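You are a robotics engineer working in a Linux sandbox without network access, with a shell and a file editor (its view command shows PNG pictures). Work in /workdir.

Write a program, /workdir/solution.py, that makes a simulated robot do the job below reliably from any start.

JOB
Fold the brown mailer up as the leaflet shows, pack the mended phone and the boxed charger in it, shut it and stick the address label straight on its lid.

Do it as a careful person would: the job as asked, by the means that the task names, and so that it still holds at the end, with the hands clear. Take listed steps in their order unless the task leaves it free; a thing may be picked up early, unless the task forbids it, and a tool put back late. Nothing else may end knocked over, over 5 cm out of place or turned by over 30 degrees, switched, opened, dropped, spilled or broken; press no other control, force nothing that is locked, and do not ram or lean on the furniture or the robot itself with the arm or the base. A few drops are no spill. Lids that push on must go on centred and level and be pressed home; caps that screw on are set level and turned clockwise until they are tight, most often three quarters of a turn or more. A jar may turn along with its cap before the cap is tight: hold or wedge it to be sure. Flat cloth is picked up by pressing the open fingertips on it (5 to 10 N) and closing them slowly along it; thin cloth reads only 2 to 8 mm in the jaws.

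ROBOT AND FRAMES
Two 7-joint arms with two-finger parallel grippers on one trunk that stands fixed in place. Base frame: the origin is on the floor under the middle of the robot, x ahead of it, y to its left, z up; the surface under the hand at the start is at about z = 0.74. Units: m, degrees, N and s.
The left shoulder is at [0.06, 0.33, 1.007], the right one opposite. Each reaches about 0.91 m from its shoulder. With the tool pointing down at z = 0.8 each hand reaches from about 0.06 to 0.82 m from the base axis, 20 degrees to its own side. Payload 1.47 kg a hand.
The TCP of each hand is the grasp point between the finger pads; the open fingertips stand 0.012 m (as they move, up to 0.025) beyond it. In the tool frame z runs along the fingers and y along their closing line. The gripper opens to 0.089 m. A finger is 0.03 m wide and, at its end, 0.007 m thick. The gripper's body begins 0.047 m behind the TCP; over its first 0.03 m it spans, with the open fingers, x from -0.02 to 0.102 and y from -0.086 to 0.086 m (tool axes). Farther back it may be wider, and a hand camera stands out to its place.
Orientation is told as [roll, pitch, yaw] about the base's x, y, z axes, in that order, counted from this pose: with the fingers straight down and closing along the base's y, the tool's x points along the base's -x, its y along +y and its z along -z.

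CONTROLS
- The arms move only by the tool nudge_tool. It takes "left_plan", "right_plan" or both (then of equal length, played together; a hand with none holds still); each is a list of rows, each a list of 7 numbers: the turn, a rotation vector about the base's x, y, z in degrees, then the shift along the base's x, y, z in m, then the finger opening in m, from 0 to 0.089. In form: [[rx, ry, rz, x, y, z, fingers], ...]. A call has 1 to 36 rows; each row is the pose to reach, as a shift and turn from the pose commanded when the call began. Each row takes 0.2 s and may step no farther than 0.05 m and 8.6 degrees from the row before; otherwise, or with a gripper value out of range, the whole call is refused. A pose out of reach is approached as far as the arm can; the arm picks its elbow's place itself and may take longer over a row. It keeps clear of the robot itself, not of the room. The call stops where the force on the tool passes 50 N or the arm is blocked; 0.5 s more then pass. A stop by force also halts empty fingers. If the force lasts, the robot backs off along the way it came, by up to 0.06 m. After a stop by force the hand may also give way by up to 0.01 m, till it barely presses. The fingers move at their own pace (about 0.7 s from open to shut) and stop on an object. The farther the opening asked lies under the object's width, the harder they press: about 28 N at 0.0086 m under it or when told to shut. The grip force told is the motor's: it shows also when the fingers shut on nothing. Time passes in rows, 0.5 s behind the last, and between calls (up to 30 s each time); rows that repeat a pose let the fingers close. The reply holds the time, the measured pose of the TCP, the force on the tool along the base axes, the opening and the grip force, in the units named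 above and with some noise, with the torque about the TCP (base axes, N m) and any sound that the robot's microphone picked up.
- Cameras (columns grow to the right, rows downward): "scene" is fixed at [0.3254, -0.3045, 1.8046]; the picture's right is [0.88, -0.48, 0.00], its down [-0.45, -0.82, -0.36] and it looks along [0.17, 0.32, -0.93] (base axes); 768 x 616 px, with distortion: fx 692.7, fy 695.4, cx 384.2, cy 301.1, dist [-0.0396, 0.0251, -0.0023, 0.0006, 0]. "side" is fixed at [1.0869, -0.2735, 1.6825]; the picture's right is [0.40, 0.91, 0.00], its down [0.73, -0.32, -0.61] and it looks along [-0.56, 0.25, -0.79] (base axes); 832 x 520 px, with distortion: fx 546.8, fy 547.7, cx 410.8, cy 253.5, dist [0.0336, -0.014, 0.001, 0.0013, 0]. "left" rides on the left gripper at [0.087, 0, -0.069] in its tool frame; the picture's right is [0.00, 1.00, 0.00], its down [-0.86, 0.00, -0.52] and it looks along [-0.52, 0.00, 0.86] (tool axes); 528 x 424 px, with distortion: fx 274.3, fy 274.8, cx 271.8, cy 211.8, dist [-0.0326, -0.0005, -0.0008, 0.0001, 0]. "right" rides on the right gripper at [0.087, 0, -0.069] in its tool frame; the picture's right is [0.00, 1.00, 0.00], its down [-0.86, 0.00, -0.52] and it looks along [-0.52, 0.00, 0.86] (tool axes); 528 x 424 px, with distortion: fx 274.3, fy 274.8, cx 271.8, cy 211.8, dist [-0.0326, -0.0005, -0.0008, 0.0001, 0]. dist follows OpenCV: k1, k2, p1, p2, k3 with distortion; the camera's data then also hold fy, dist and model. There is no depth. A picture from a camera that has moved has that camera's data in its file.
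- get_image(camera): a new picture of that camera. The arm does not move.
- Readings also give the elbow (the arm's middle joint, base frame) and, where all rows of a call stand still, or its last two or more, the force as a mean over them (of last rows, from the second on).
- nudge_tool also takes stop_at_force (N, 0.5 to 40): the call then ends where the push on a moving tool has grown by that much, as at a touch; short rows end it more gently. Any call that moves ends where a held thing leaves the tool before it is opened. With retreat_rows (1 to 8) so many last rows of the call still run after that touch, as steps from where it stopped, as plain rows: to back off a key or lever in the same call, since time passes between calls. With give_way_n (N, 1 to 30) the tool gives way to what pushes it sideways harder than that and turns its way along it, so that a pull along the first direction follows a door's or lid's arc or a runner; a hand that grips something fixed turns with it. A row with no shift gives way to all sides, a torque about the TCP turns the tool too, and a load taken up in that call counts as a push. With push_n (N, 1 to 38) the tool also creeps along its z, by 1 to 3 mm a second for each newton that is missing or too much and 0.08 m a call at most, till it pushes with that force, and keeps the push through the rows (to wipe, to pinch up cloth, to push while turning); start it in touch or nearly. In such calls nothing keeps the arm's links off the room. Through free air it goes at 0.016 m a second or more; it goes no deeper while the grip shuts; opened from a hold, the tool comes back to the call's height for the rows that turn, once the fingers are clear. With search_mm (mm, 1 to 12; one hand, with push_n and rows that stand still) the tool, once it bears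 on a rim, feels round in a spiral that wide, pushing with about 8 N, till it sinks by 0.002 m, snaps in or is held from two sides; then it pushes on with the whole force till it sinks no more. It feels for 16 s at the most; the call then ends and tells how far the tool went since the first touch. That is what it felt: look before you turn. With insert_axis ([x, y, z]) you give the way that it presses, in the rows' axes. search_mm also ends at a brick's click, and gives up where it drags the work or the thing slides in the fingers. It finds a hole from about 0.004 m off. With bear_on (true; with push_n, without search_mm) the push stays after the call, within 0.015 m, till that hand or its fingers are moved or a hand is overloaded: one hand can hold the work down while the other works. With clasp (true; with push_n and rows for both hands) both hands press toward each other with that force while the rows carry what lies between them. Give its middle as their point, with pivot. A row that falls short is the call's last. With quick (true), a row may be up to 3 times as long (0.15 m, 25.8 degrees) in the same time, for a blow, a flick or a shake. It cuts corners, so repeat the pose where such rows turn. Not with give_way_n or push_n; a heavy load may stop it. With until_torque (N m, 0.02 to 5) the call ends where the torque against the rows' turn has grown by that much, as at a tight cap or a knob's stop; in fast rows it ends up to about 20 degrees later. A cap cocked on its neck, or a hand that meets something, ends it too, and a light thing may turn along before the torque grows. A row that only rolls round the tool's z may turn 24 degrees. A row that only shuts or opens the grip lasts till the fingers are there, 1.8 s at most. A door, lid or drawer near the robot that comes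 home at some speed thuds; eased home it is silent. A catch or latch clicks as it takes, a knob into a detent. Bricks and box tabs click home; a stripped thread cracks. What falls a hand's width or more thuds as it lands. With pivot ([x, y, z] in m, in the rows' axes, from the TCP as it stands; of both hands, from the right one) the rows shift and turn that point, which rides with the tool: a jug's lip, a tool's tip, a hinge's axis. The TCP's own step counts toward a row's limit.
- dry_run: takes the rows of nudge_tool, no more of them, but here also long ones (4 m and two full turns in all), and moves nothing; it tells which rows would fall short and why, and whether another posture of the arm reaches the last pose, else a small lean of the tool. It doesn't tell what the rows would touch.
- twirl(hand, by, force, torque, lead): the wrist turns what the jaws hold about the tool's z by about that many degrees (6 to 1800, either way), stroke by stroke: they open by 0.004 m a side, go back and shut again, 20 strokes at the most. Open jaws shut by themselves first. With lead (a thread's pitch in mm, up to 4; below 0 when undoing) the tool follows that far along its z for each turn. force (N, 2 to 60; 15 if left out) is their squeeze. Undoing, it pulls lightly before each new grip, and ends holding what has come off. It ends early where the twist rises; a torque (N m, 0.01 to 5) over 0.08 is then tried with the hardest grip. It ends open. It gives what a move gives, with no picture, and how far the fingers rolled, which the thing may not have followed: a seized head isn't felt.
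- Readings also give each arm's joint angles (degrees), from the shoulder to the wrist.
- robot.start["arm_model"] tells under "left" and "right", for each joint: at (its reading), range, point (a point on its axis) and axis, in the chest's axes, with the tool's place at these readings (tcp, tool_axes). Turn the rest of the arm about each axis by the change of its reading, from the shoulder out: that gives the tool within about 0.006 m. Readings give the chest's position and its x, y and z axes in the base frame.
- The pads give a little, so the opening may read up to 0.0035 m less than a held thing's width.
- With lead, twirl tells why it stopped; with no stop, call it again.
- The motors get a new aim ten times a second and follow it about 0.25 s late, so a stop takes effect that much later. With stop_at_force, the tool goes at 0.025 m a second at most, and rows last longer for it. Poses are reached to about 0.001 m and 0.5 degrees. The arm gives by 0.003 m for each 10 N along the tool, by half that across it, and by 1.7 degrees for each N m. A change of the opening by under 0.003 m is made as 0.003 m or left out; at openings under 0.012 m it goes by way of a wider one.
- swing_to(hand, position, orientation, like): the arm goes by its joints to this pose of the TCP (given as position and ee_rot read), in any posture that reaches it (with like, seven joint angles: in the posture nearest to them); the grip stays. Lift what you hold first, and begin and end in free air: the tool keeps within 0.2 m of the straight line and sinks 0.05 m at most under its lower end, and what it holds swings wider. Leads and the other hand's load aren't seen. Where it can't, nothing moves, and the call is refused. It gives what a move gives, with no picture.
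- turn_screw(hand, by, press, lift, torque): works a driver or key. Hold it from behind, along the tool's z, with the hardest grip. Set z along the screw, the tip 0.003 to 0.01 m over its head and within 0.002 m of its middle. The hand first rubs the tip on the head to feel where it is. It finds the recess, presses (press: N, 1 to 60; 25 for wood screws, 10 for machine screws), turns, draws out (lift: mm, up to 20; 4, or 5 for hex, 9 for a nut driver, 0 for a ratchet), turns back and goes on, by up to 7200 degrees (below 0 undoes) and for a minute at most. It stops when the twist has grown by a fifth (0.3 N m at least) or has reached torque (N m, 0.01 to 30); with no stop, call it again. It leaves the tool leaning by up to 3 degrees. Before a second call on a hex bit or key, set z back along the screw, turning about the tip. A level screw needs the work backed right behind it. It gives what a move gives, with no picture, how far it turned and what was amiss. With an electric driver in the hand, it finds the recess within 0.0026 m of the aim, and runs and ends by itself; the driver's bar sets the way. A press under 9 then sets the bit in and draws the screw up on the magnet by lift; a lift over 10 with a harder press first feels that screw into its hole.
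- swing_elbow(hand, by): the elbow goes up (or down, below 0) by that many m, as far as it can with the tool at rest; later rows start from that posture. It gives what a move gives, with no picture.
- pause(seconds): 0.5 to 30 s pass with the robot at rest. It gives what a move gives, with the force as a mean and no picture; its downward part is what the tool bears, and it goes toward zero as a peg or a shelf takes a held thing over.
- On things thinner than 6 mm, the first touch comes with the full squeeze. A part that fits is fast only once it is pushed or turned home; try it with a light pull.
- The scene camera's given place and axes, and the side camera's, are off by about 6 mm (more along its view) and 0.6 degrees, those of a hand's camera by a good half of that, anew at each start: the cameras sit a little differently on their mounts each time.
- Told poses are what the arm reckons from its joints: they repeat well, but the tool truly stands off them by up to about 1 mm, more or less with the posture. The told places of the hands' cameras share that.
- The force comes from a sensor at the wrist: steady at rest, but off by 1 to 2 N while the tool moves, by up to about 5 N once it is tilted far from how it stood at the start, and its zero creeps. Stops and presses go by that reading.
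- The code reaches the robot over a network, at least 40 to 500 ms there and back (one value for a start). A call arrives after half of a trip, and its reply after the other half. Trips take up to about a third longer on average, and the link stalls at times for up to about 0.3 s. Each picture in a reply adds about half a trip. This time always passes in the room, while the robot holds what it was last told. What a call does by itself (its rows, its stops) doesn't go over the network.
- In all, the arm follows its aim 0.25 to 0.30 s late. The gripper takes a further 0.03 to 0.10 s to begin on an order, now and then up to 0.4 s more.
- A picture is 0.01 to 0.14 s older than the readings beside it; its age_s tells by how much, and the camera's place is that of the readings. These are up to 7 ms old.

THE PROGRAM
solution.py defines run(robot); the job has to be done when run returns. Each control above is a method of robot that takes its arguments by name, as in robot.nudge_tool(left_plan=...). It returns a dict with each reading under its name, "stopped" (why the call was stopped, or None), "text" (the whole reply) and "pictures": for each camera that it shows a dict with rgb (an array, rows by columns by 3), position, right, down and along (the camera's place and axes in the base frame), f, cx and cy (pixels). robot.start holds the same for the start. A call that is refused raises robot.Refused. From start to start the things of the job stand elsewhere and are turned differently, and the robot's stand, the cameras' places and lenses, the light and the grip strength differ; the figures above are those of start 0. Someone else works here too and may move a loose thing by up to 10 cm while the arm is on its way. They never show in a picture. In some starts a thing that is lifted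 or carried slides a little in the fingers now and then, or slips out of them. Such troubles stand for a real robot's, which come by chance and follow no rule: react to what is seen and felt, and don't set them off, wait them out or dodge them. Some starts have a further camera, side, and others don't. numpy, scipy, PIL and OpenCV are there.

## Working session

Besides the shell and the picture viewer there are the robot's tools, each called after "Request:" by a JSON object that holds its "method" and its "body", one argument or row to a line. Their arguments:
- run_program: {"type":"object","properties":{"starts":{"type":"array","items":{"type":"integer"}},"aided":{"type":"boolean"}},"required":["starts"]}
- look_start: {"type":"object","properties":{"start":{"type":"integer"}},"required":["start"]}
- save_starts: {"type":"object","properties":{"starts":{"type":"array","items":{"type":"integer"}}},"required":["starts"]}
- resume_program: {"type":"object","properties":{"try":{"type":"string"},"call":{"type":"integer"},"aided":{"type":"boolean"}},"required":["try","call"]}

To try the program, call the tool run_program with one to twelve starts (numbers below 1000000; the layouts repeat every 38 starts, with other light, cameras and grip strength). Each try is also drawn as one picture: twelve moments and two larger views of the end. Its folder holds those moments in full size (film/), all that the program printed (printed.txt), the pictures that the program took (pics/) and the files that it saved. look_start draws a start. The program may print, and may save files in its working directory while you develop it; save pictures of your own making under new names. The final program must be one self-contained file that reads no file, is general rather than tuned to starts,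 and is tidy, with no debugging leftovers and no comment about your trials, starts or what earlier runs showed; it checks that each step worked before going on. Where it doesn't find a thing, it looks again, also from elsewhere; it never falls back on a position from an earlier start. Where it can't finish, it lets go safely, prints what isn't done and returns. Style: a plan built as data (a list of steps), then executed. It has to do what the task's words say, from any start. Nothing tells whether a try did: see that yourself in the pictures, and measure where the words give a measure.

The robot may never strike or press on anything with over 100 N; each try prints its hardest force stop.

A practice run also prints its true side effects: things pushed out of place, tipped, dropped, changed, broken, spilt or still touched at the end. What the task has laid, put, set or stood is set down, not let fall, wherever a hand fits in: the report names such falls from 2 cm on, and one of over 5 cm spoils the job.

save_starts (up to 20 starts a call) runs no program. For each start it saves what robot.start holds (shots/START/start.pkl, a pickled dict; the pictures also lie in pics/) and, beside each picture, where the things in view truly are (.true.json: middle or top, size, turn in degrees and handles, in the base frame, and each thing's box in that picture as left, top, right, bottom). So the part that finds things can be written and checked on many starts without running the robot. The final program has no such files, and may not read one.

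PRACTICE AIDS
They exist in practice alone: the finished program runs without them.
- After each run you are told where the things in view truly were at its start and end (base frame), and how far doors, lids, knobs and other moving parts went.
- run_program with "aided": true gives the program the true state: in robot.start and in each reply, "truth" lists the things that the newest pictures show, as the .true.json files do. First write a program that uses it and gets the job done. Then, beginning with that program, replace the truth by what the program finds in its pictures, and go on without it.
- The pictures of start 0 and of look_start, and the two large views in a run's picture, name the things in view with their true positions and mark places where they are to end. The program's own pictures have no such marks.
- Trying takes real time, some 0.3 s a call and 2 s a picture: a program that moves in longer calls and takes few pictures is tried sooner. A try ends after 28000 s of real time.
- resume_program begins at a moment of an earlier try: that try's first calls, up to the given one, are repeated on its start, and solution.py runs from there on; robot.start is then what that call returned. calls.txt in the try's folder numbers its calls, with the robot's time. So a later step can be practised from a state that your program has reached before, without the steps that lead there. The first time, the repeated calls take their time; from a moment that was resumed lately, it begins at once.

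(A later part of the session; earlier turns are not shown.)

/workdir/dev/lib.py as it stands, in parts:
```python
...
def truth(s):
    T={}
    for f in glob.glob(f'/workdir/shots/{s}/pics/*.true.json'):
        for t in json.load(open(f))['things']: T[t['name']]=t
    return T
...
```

View /workdir/dev/m.png

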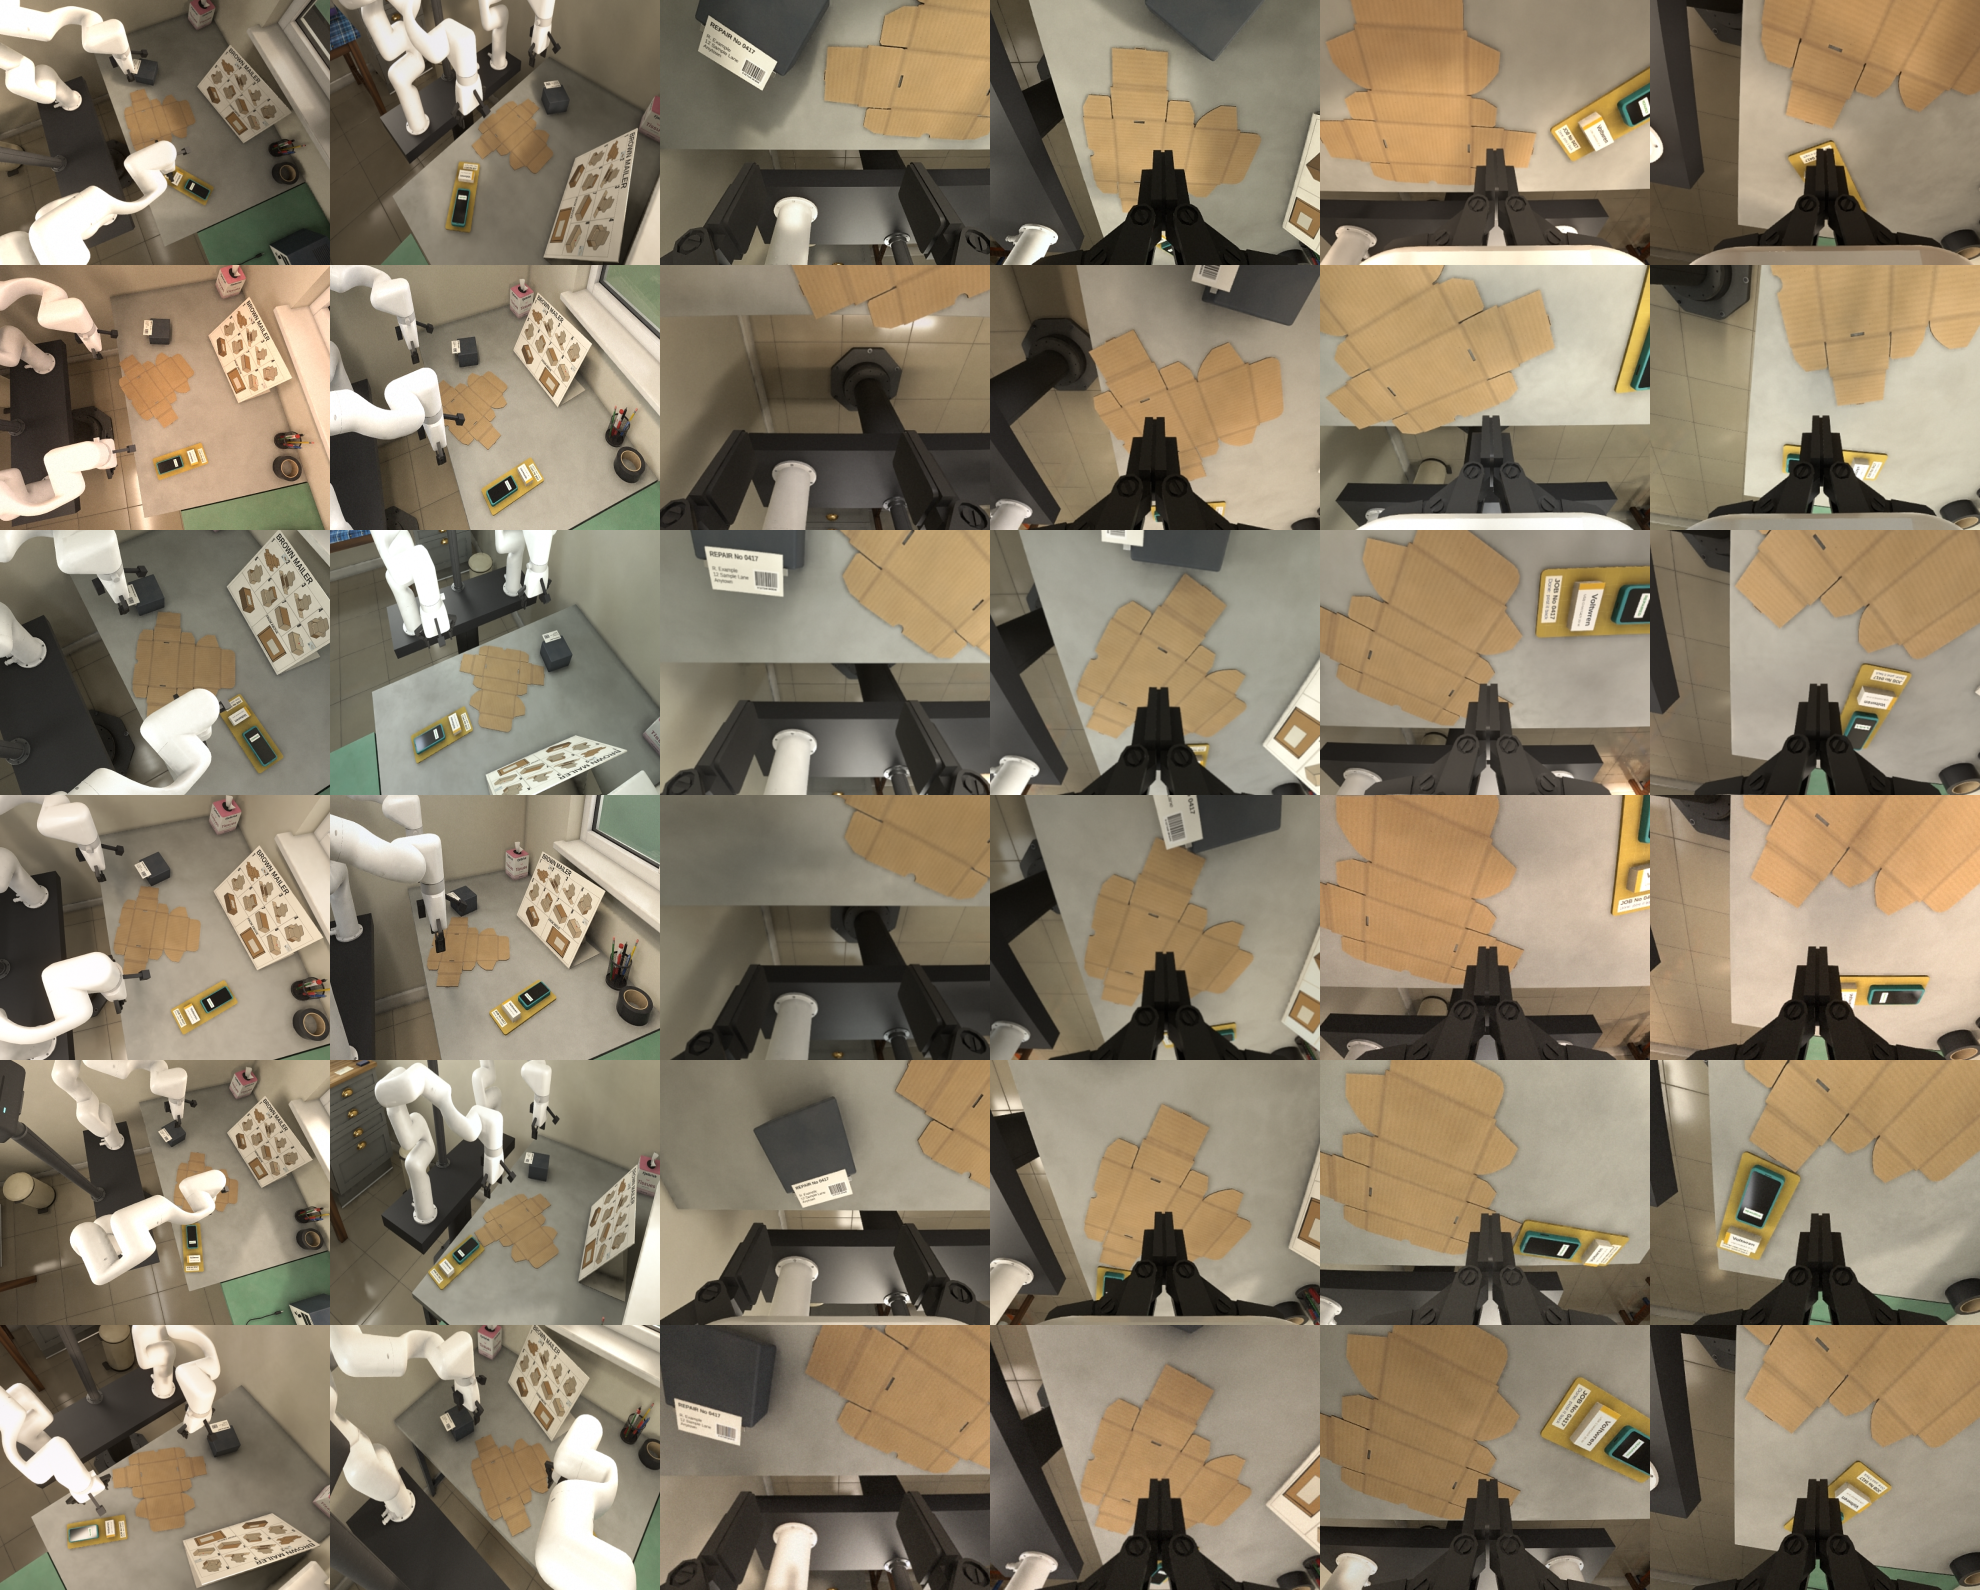

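```bash
cd /workdir; python3 dev/lay.py; ls runs/081_start5 runs/081_start5/pics | head -30; python3 - <<'E'
import sys; sys.path.insert(0,'dev')
from lib import *
T=truth(5)
for k in ('brown mailer','brown mailer lid','brown mailer left lid wing','address label','label feeder'): print(T[k])
print(T.keys())
print({tuple(truth(s)['brown mailer']['size']) for s in range(38)})
E
```

```text
0 0.33 0.043 [('label ', [0.17, 0.3, 0.26, 0.39]), ('addres', [0.14, 0.2, 0.28, 0.38])]
1 0.38 -0.116 [('label ', [0.21, 0.37, 0.12, 0.28]), ('addres', [0.19, 0.28, 0.12, 0.22])]
2 0.43 -0.024 [('label ', [0.16, 0.29, 0.22, 0.35]), ('addres', [0.14, 0.19, 0.23, 0.33])]
3 0.33 -0.091 [('yellow', [0.13, 0.41, -0.57, -0.35]), ('addres', [0.13, 0.22, 0.15, 0.25])]
4 0.43 0.095 [('label ', [0.23, 0.39, 0.35, 0.51]), ('addres', [0.21, 0.3, 0.35, 0.45])]
5 0.43 0.072 [('addres', [0.2, 0.29, 0.33, 0.43])]
6 0.38 -0.069 [('addres', [0.16, 0.24, 0.21, 0.31])]
7 0.28 -0.085 [('yellow', [0.17, 0.45, -0.5, -0.32]), ('addres', [0.2, 0.25, 0.18, 0.27])]
8 0.43 -0.094 [('yellow', [0.21, 0.45, -0.55, -0.28]), ('addres', [0.21, 0.3, 0.18, 0.28])]
9 0.28 0.051 [('yellow', [0.12, 0.33, -0.47, -0.19]), ('addres', [0.12, 0.19, 0.35, 0.45])]
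10 0.33 0.085 [('yellow', [0.18, 0.29, -0.41, -0.15]), ('addres', [0.13, 0.22, 0.3, 0.4])]
11 0.38 0.041 [('label ', [0.17, 0.33, 0.26, 0.43]), ('yellow', [0.07, 0.35, -0.35, -0.19]), ('addres', [0.16, 0.24, 0.26, 0.36])]
12 0.48 -0.029 [('addres', [0.22, 0.3, 0.24, 0.34])]
13 0.38 0.048 [('yellow', [0.2, 0.48, -0.43, -0.26]), ('addres', [0.19, 0.26, 0.26, 0.36])]
14 0.38 0.024 [('label ', [0.2, 0.32, 0.21, 0.34]), ('addres', [0.18, 0.22, 0.23, 0.32])]
15 0.43 0.141 [('addres', [0.17, 0.23, 0.37, 0.47])]
16 0.33 0.082 [('label ', [0.1, 0.23, 0.32, 0.46]), ('addres', [0.08, 0.14, 0.34, 0.43])]
17 0.48 0.068 [('addres', [0.16, 0.22, 0.34, 0.44])]
18 0.28 0.164 [('label ', [0.24, 0.38, 0.35, 0.5]), ('addres', [0.22, 0.29, 0.39, 0.49])]
19 0.38 0.056 [('addres', [0.16, 0.22, 0.28, 0.38])]
20 0.28 -0.06 [('label ', [0.11, 0.28, 0.18, 0.35]), ('yellow', [0.12, 0.38, -0.42, -0.3]), ('addres', [0.1, 0.19, 0.18, 0.28])]
21 0.28 0.02 [('label ', [0.17, 0.34, 0.23, 0.4]), ('addres', [0.16, 0.25, 0.3, 0.4])]
22 0.28 -0.033 [('yellow', [0.21, 0.48, -0.48, -0.27]), ('addres', [0.19, 0.25, 0.22, 0.31])]
23 0.43 -0.036 [('label ', [0.11, 0.24, 0.22, 0.35]), ('addres', [0.09, 0.15, 0.23, 0.32])]
24 0.38 0.057 [('addres', [0.12, 0.19, 0.35, 0.45])]
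25 0.28 0.089 [('yellow', [0.05, 0.31, -0.46, -0.21]), ('addres', [0.17, 0.25, 0.3, 0.4])]
26 0.33 -0.086 [('label ', [0.19, 0.36, 0.12, 0.28]), ('addres', [0.18, 0.27, 0.12, 0.22])]
27 0.43 -0.08 [('yellow', [0.09, 0.2, -0.57, -0.31]), ('addres', [0.16, 0.25, 0.2, 0.3])]
28 0.28 0.103 [('addres', [0.21, 0.26, 0.34, 0.43])]
29 0.38 0.073 [('label ', [0.13, 0.25, 0.31, 0.43]), ('addres', [0.1, 0.16, 0.33, 0.42])]
30 0.28 -0.139 [('label ', [0.15, 0.28, 0.16, 0.29]), ('addres', [0.13, 0.19, 0.19, 0.28])]
31 0.38 0.038 [('yellow', [0.08, 0.36, -0.43, -0.22]), ('addres', [0.16, 0.24, 0.26, 0.36])]
32 0.33 -0.069 [('addres', [0.16, 0.25, 0.21, 0.31])]
33 0.43 0.009 [('label ', [0.1, 0.26, 0.26, 0.43]), ('addres', [0.09, 0.17, 0.33, 0.43])]
34 0.33 -0.09 [('yellow', [-0.05, 0.11, -0.57, -0.29]), ('addres', [0.01, 0.09, 0.2, 0.29])]
35 0.33 -0.069 [('addres', [0.21, 0.28, 0.25, 0.35])]
36 0.38 0.046 [('addres', [0.22, 0.28, 0.31, 0.4])]
37 0.38 -0.112 [('label ', [0.21, 0.33, 0.14, 0.26]), ('addres', [0.19, 0.23, 0.15, 0.24])]
runs/081_start5:
calls.txt
film
film.png
pics
printed.txt
solution.py

runs/081_start5/pics:
377_scene.json
377_scene.png
378_side.json
378_side.png
382_side.json
382_side.png
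384_side.json
384_side.png
386_side.json
386_side.png
388_side.json
388_side.png
390_side.json
390_side.png
392_right.json
392_right.png
393_side.json
393_side.png
395_right.json
395_right.png
398_right.json
{'name': 'brown mailer', 'centre': [0.543, 0.072, 0.741], 'size': [0.186, 0.103, 0.003], 'yaw': -89.0, 'tilt': 0, 'foot_top_z': [0.74, 0.743], 'box': [151, 163, 279, 225]}Traceback (most recent call last):
  File "<stdin>", line 4, in <module>
KeyError: 'brown mailer lid'
```

View /workdir/dev/m.png

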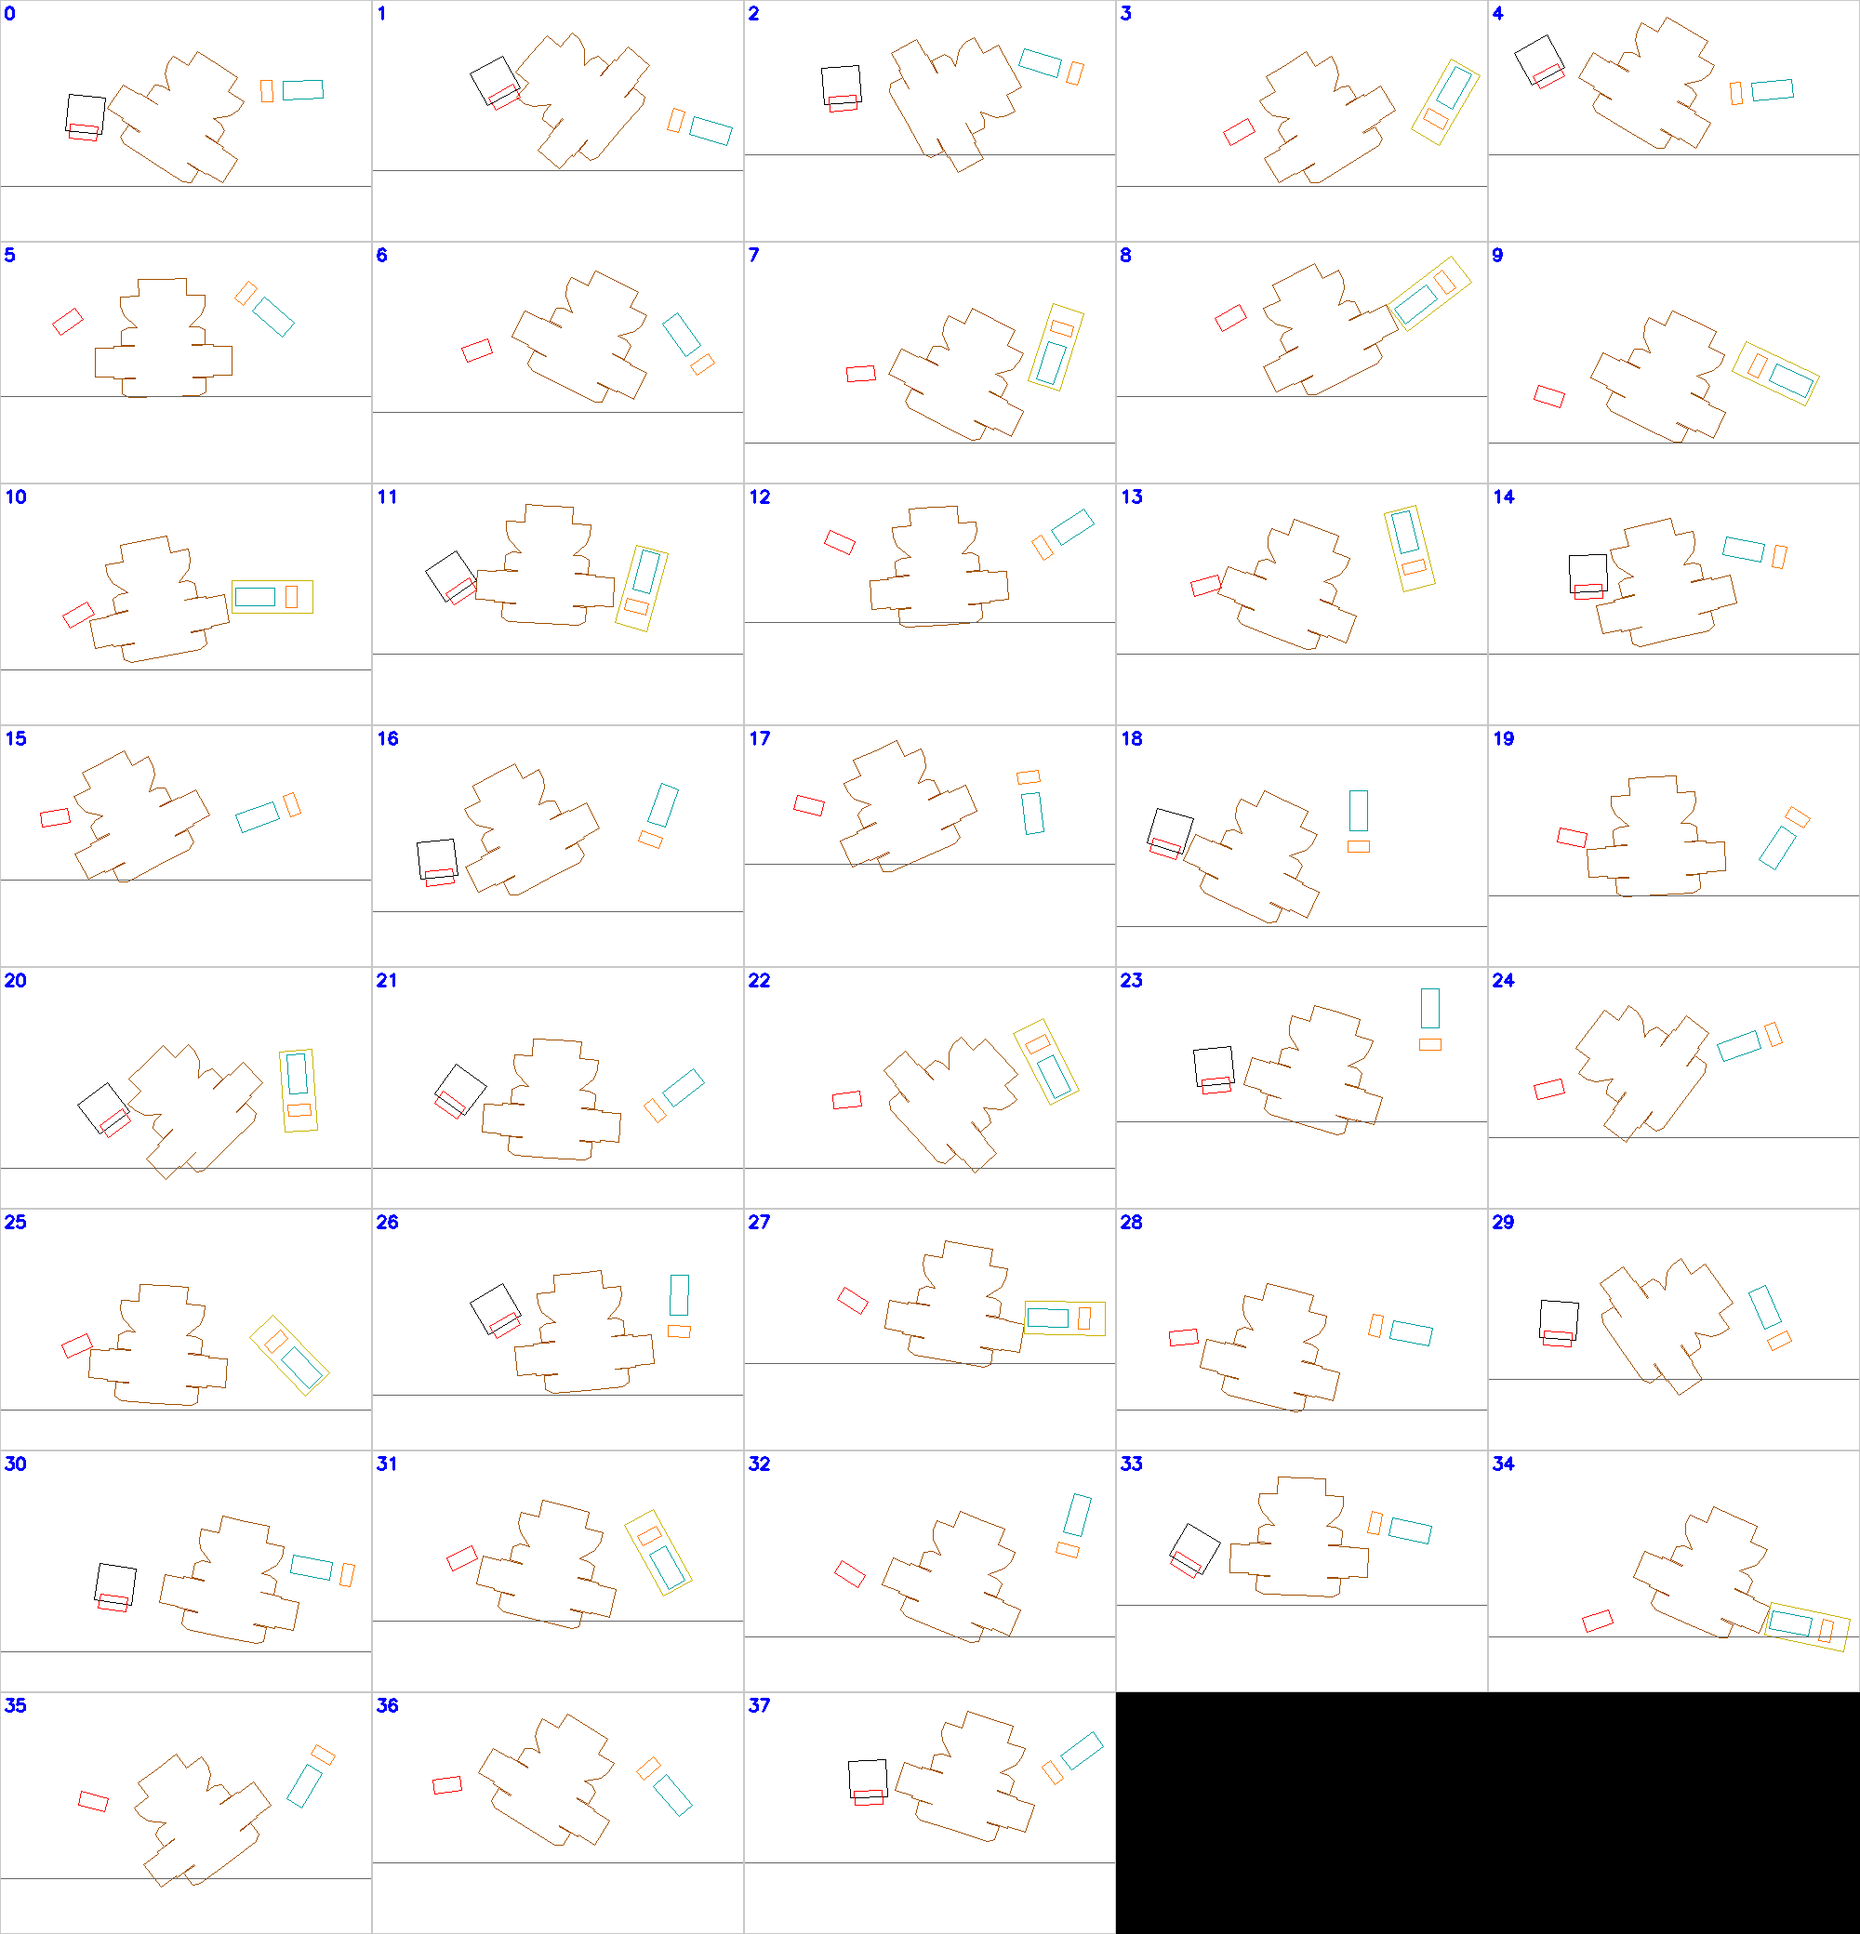

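```bash
cd /workdir; grep -h "short" runs/*/printed.txt | cut -c1-330 | sort | uniq | head -8; grep -h "stopped:" runs/*/printed.txt | cut -c1-220 | sed 's/[0-9.]\+/N/g' | sort | uniq -c | sort -rn | head; echo; sed -n '/^def resume/,$p' runs/065_start5/solution.py | tail -n +5; cat runs/069_start5/printed.txt | cut -c1-200; python3 - <<'E'
import sys; sys.path.insert(0,'dev')
from lib import *
out=[]
for s in range(38):
    T=truth(s)
    for n in('mended phone','boxed charger'):
        c=np.array(T[n]['centre'])[:2]-[.06,-.33]; d=np.hypot(*c)
        if d>.69: out.append((s,n[:8],round(d*1000),round((T[n]['yaw']-np.degrees(np.arctan2(c[1],c[0]))+90)%180-90)))
print(out)
print({tuple(truth(s)['brown mailer']['size']) for s in range(38)})
E
```

```text
  note: ["right hand out of reach, approached as far as the arm can: row 7 (row 7: the arm would meet the robot's body; short by 0.008 m and 0.0 degrees)", 'hardest press of base, trunk or arm so far: 98 N']
  note: ['left hand out of reach, approached as far as the arm can: row 12 (row 12: joint 2, 7 at its end (1 is at the shoulder); short by 0.014 m and 0.0 degrees)']
  note: ['left hand out of reach, approached as far as the arm can: row 13 (row 13: joint 4 at its end (1 is at the shoulder); short by 0.007 m and 0.0 degrees)', 'the left forearm leant on something, up to 77 N']
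  note: ['left hand out of reach, approached as far as the arm can: row 4 (row 4: joint 2, 7 at its end (1 is at the shoulder); short by 0.011 m and 1.0 degrees)']
  note: ['right hand out of reach, approached as far as the arm can: row 19 (row 19: the arm is stretched; short by 0.009 m and 4.0 degrees)']
  note: ['right hand out of reach, approached as far as the arm can: row 2 (row 2: joint 7 at its end (1 is at the shoulder); short by 0.008 m and 0.0 degrees)']
  note: ['right hand out of reach, approached as far as the arm can: row 24 (row 24: the arm is stretched; short by 0.009 m and 0.0 degrees)']
-60 (-40, 20) y0 [4, 5, 6, 7, 8, 9, 10] left hand would fall short: row 7, 8, 9, 10 (row 7: the arm would meet the robot's body; short by 0.024 m and 0.0 degrees; no clear posture reaches the last pose from here)
      6   stopped: stopped in row N (right hand): the force on the tool changed by as much as was asked; the commanded pose now lies on the row's line, as far along as the tool got
      6   stopped: stopped in row N (left hand): the arm was blocked (forearm on something outside); the commanded pose is now the measured one
      4   stopped: stopped in row N (right hand)
      3   stopped: stopped in row N (right hand): the held thing left the tool; the commanded pose is now the measured one
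      3   stopped: stopped in row N (left hand): the force on the tool passed its limit at N N (the readings are from after the stop); the commanded pose is now the measured one
      2   stopped: stopped in row N (right hand): the force on the tool passed its limit at N N (the readings are from after the stop); the commanded pose is now the measured one
      2   stopped: stopped in row N (left hand): the held thing left the tool; the commanded pose is now the measured one
      2   stopped: stopped in row N (left hand): the arm was blocked; the commanded pose is now the measured one
      1   stopped: stopped in row N (right hand): the force on the tool change
      1   stopped: stopped in row N (right hand):

def clamp(a,h):
    F=a.F
    a.move({h:[F.pose(h,(6,90,37),180,grip=13),F.pose(h,(6,90,36),180,grip=0),F.pose(h,(6,90,32),180,grip=0)]},step=4,hold=3); a.rep('clamp')
def run(robot):
    a=resume(robot,270,180); F=a.F
    a.q[1][6]=16; a.q[-1][6]=13
    def st(tag):
        a.rep(tag); state(a,'',('side','scene'),frame=False); print('    ',{k:round(v,1) for k,v in a.A.items() if k in('F','B','lt','li','lo','rt','ri','ro')},a.T['brown mailer'].get('tilt'))
    clamp(a,-1); st('clamped')
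    unsquare(a,1); st('released')
    roll(a,1); st('rolled')
    if a.A.get('lt',0)>80: return
    lock(a,1); st('L locked')
    lock(a,-1); st('R locked')
    for h in HAND: a.sync(h)
    C=lambda h,z,v,l=0,g=89,yaw=200,u=12:F.pose(h,(u,v,z),yaw,(0,l),g,off=(15,g/2,0))
    a.move({h:[C(h,20,78),C(h,40,76),C(h,90,76),C(h,160,120)] for h in HAND},step=15); st('free')
## resumed [0.462, -0.004, 0.741] -92.0 0 F=90 B=86 lbe=90 rbe=90 lo=90 lt=98 li=55 ro=90 rt=69
squeeze | l 5 84 61 F-0.4 2.1 0.5 o62.3 | r 7 -90 37 F-1.6 -1.4 10.1 o9.1
    gf 26.2 {'F': 88.9, 'lo': 67.8, 'lt': 1.3, 'li': 81.7, 'lw': -1.4} 1
drag | l 7 77 29 F-2.4 8.1 8.6 o60.5 | r 7 -91 37 F-0.1 -2.5 10.0 o9.1
    gf 18.0 {'lo': 65.2, 'lt': -4.7, 'li': 114.6, 'lw': -1.1} 0
open | l 6 67 37 F0.7 2.2 2.2 o80.1 | r 7 -91 37 F-0.8 -2.8 10.4 o9.1
    gf 0.4 {'lo': 66.9, 'lt': 18.0, 'li': 59.0, 'lw': 0.2} 0
over | l 5 79 68 F-0.4 1.2 0.2 o58.4 | r 7 -91 37 F-0.2 -2.5 10.0 o9.1
    gf 0.9 {'lo': 86.0, 'lt': 18.0, 'li': 58.4, 'lw': 0.3} 0
push | l 5 75 47 F0.3 1.1 1.4 o43.7 | r 7 -91 37 F-0.4 -2.3 9.4 o9.1
    gf 0.8 {'F': 85.4, 'lo': 86.5, 'lt': 41.1, 'li': 74.7, 'lw': 0.3} 0
push | l 5 86 35 F-0.6 0.2 1.8 o18.5 | r 7 -91 37 F-0.3 -2.2 10.0 o9.1
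    gf 0.8 {'F': 85.3, 'lid': 0.9, 'lo': 88.8, 'lt': 61.0, 'li': 102.8, 'lw': 0.3} 0
lead | l -17 125 21 F0.0 -7.4 4.3 o89.2 | r 7 -88 37 F0.0 2.9 8.4 o9.1
## lead [0.463, -0.002, 0.742] -92.0 0 F=85 B=85 lbe=90 rbe=90 lo=90 lt=70 li=110 ro=90 rt=69 ri=111 lw=8
  note: ['heard: click']
locked | l -15 124 7 F-11.2 0.4 39.8 o89.2 | r 7 -88 37 F1.1 3.4 7.0 o9.1
## locked [0.463, -0.002, 0.741] -92.0 0 F=85 B=85 lbe=89 rbe=90 lo=90 lt=95 li=85 ro=90 rt=69 ri=111
hold | l -16 121 6 F-2.8 -0.8 19.3 o88.9 | r 7 -88 37 F0.2 3.0 7.9 o9.5
L locked | l -16 121 6 F-2.8 -0.8 19.3 o88.9 | r 7 -88 37 F0.2 3.0 7.9 o9.5
    gf 0.0 {'F': 85.4, 'lid': -0.2, 'lo': 89.5, 'lt': 95.0, 'li': 85.4} 0
lead | l -15 120 5 F-1.3 -3.7 18.4 o88.9 | r -18 -122 19 F-0.1 11.3 4.6 o89.2
## lead [0.463, -0.003, 0.742] -92.0 0 F=88 B=88 lbe=89 rbe=90 lo=90 lt=95 li=85 ro=90 rt=68 ri=112 rw=4
  note: ['heard: click']
locked | l -15 120 6 F-0.4 -4.2 17.3 o88.9 | r -15 -121 7 F-13.5 2.5 44.6 o89.2
## locked [0.464, -0.003, 0.741] -91.0 0 F=88 B=88 lbe=89 rbe=89 lo=90 lt=95 li=85 ro=90 rt=95 ri=85 rw=2
hold | l -15 120 6 F-1.2 -3.9 18.0 o88.9 | r -16 -119 5 F-4.7 2.5 23.6 o88.9
R locked | l -15 120 6 F-1.2 -3.9 18.0 o88.9 | r -16 -119 5 F-4.7 2.5 23.6 o88.9
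    gf 0.1 {'F': 88.3, 'lo': 89.5, 'lt': 95.0, 'li': 85.4, 'lw': 0.4} 0
## free [0.46, -0.005, 0.741] -91.0 0 lfe=89 lbe=89 rbe=89 lo=90 lt=94 li=85 ro=90 rt=94 ri=85
[(5, 'boxed ch', 717, -52), (8, 'boxed ch', 750, 48), (12, 'mended p', 741, 44), (13, 'mended p', 713, -76), (17, 'boxed ch', 702, -84), (23, 'mended p', 742, -83), (37, 'mended p', 699, 49)]
{(0.186, 0.103, 0.003)}
```

```bash
cd /workdir; for r in 071 072 079; do echo == $r; sed -n '/^def resume/,$p' runs/${r}_start5/solution.py | tail -n +5; grep "^##" runs/${r}_start5/printed.txt | cut -c1-190; done
```

```text
== 071
def run(robot):
    a=resume(robot,200,200); F=a.F
    a.move({h:[F.pose(h,(-10,170,180),215,grip=60),F.pose(h,(-45,170,170),270,grip=30)] for h in HAND})
    front(a,-1,55); state(a,'held'); carry(a,-1,Frame(505,0,0)); state(a,'carried'); wing(a,1); a.joints()
    front(a,1,55); unfront(a,-1,55); state(a,'held'); wing(a,-1); tuck(a,-1); a.joints()
## resumed [0.46, -0.005, 0.741] -91.0 0 lfe=89 rfe=89 rbe=89 lo=90 lt=94 li=85 ro=90 rt=94 ri=85
## held [0.46, -0.004, 0.742] -91.0 2 F=91 B=89 lfe=90 rfe=90 rbe=89 ro=90 rt=94 ri=85
## carried [0.504, 0.0, 0.742] -90.0 0 F=91 B=89 lfe=90 rfe=90 rbe=89 li=85 ro=90 rt=94 ri=85
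## 120 [0.506, -0.001, 0.742] -91.0 0 F=90 rfe=90 lbe=90 lo=90 lt=94 li=86 ro=90 rt=94 ri=85 lw=120
## flat [0.507, -0.002, 0.742] -91.0 0 F=90 rfe=89 lbe=90 lt=93 li=86 ro=90 rt=94 ri=86 lw=172
## wing [0.506, -0.001, 0.742] -90.0 0 F=90 B=90 lfe=89 rfe=89 lt=93 ro=90 rt=93 ri=86 lw=93
== 072
def run(robot):
    a=resume(robot,270,270); F=a.F
    a.q[1][2]-=5; a.move({1:[a.q[1]]})
    unfront(a,-1); state(a,'held'); wing(a,-1); tuck(a,-1); a.joints()
## resumed [0.507, 0.0, 0.742] -90.0 0 F=90 lfe=89 rfe=89 lbe=89 lo=90 lt=93 li=86 ro=90 rt=93 ri=86 lw=93
## held [0.508, -0.001, 0.742] -90.0 0 F=91 B=90 lfe=90 lbe=89 lo=90 lt=93 li=86 rt=93 lw=93
## 120 [0.509, -0.001, 0.742] -90.0 0 F=90 lfe=90 lbe=89 lo=90 lt=93 li=86 ro=90 rt=93 ri=86 rw=116
## flat [0.51, 0.0, 0.742] -89.0 0 F=90 lfe=90 lbe=89 lo=90 lt=93 li=86 rt=93 ri=86 lw=93 rw=172
## wing [0.51, -0.001, 0.742] -89.0 0 F=90 B=90 lfe=89 rfe=89 lbe=89 lo=90 lt=93 li=87 rt=93 lw=93 rw=93
## pinch [0.51, -0.001, 0.742] -89.0 0 F=90 B=90 lid=-2 lfe=89 rfe=89 lo=90 lt=93 li=87 lw=93 rw=93
## half [0.511, -0.001, 0.741] -89.0 0 F=90 B=86 lid=-42 tuck=46 lfe=89 rfe=89 lo=90 lt=93 li=87 lw=93 rw=93
## back [0.51, -0.001, 0.741] -89.0 0 F=90 B=90 lid=-93 tuck=110 lfe=89 rfe=89 lo=90 lt=93 li=87 lw=93 rw=93
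## tuck [0.511, -0.001, 0.742] -89.0 0 F=90 B=91 lid=-49 tuck=56 lfe=89 rfe=89 lo=90 lt=93 li=87 lw=93 rw=93
== 079
def run(robot):
    a=resume(robot,270,270); shut(a)
## resumed [0.51, -0.001, 0.741] -90.0 0 lfe=89 lbe=89 rbe=89 lo=90 lt=92 li=87 ro=90 rt=93 ri=87 lw=93 rw=93
## 52 [0.511, -0.001, 0.741] -90.0 0 F=89 B=91 lid=48 tuck=117 lfe=89 lbe=90 lo=90 lt=92 li=87 lw=93 rw=93
## 75 [0.51, -0.001, 0.741] -90.0 0 F=89 B=91 lid=69 tuck=111 lfe=89 lbe=90 lo=90 lt=92 li=87 lw=93 rw=93
## 88 [0.507, -0.001, 0.741] -89.0 0 F=89 B=91 lid=84 tuck=95 lfe=89 lbe=90 lo=90 lt=92 li=87 lw=93 rw=93
## 98 [0.507, -0.001, 0.741] -89.0 0 F=89 B=91 lid=91 tuck=88 lfe=89 lbe=90 lo=90 lt=92 li=87 lw=93 rw=93
## 90 [0.507, -0.001, 0.741] -89.0 0 F=89 B=91 lid=91 tuck=88 lfe=89 lbe=90 lo=90 lt=92 li=87 lw=93 rw=93
## shut [0.507, -0.001, 0.741] -89.0 0 lfe=89 lbe=90 rbe=90 lo=90 lt=92 li=87 ro=90 rt=92 ri=87 lw=93 rw=93
```

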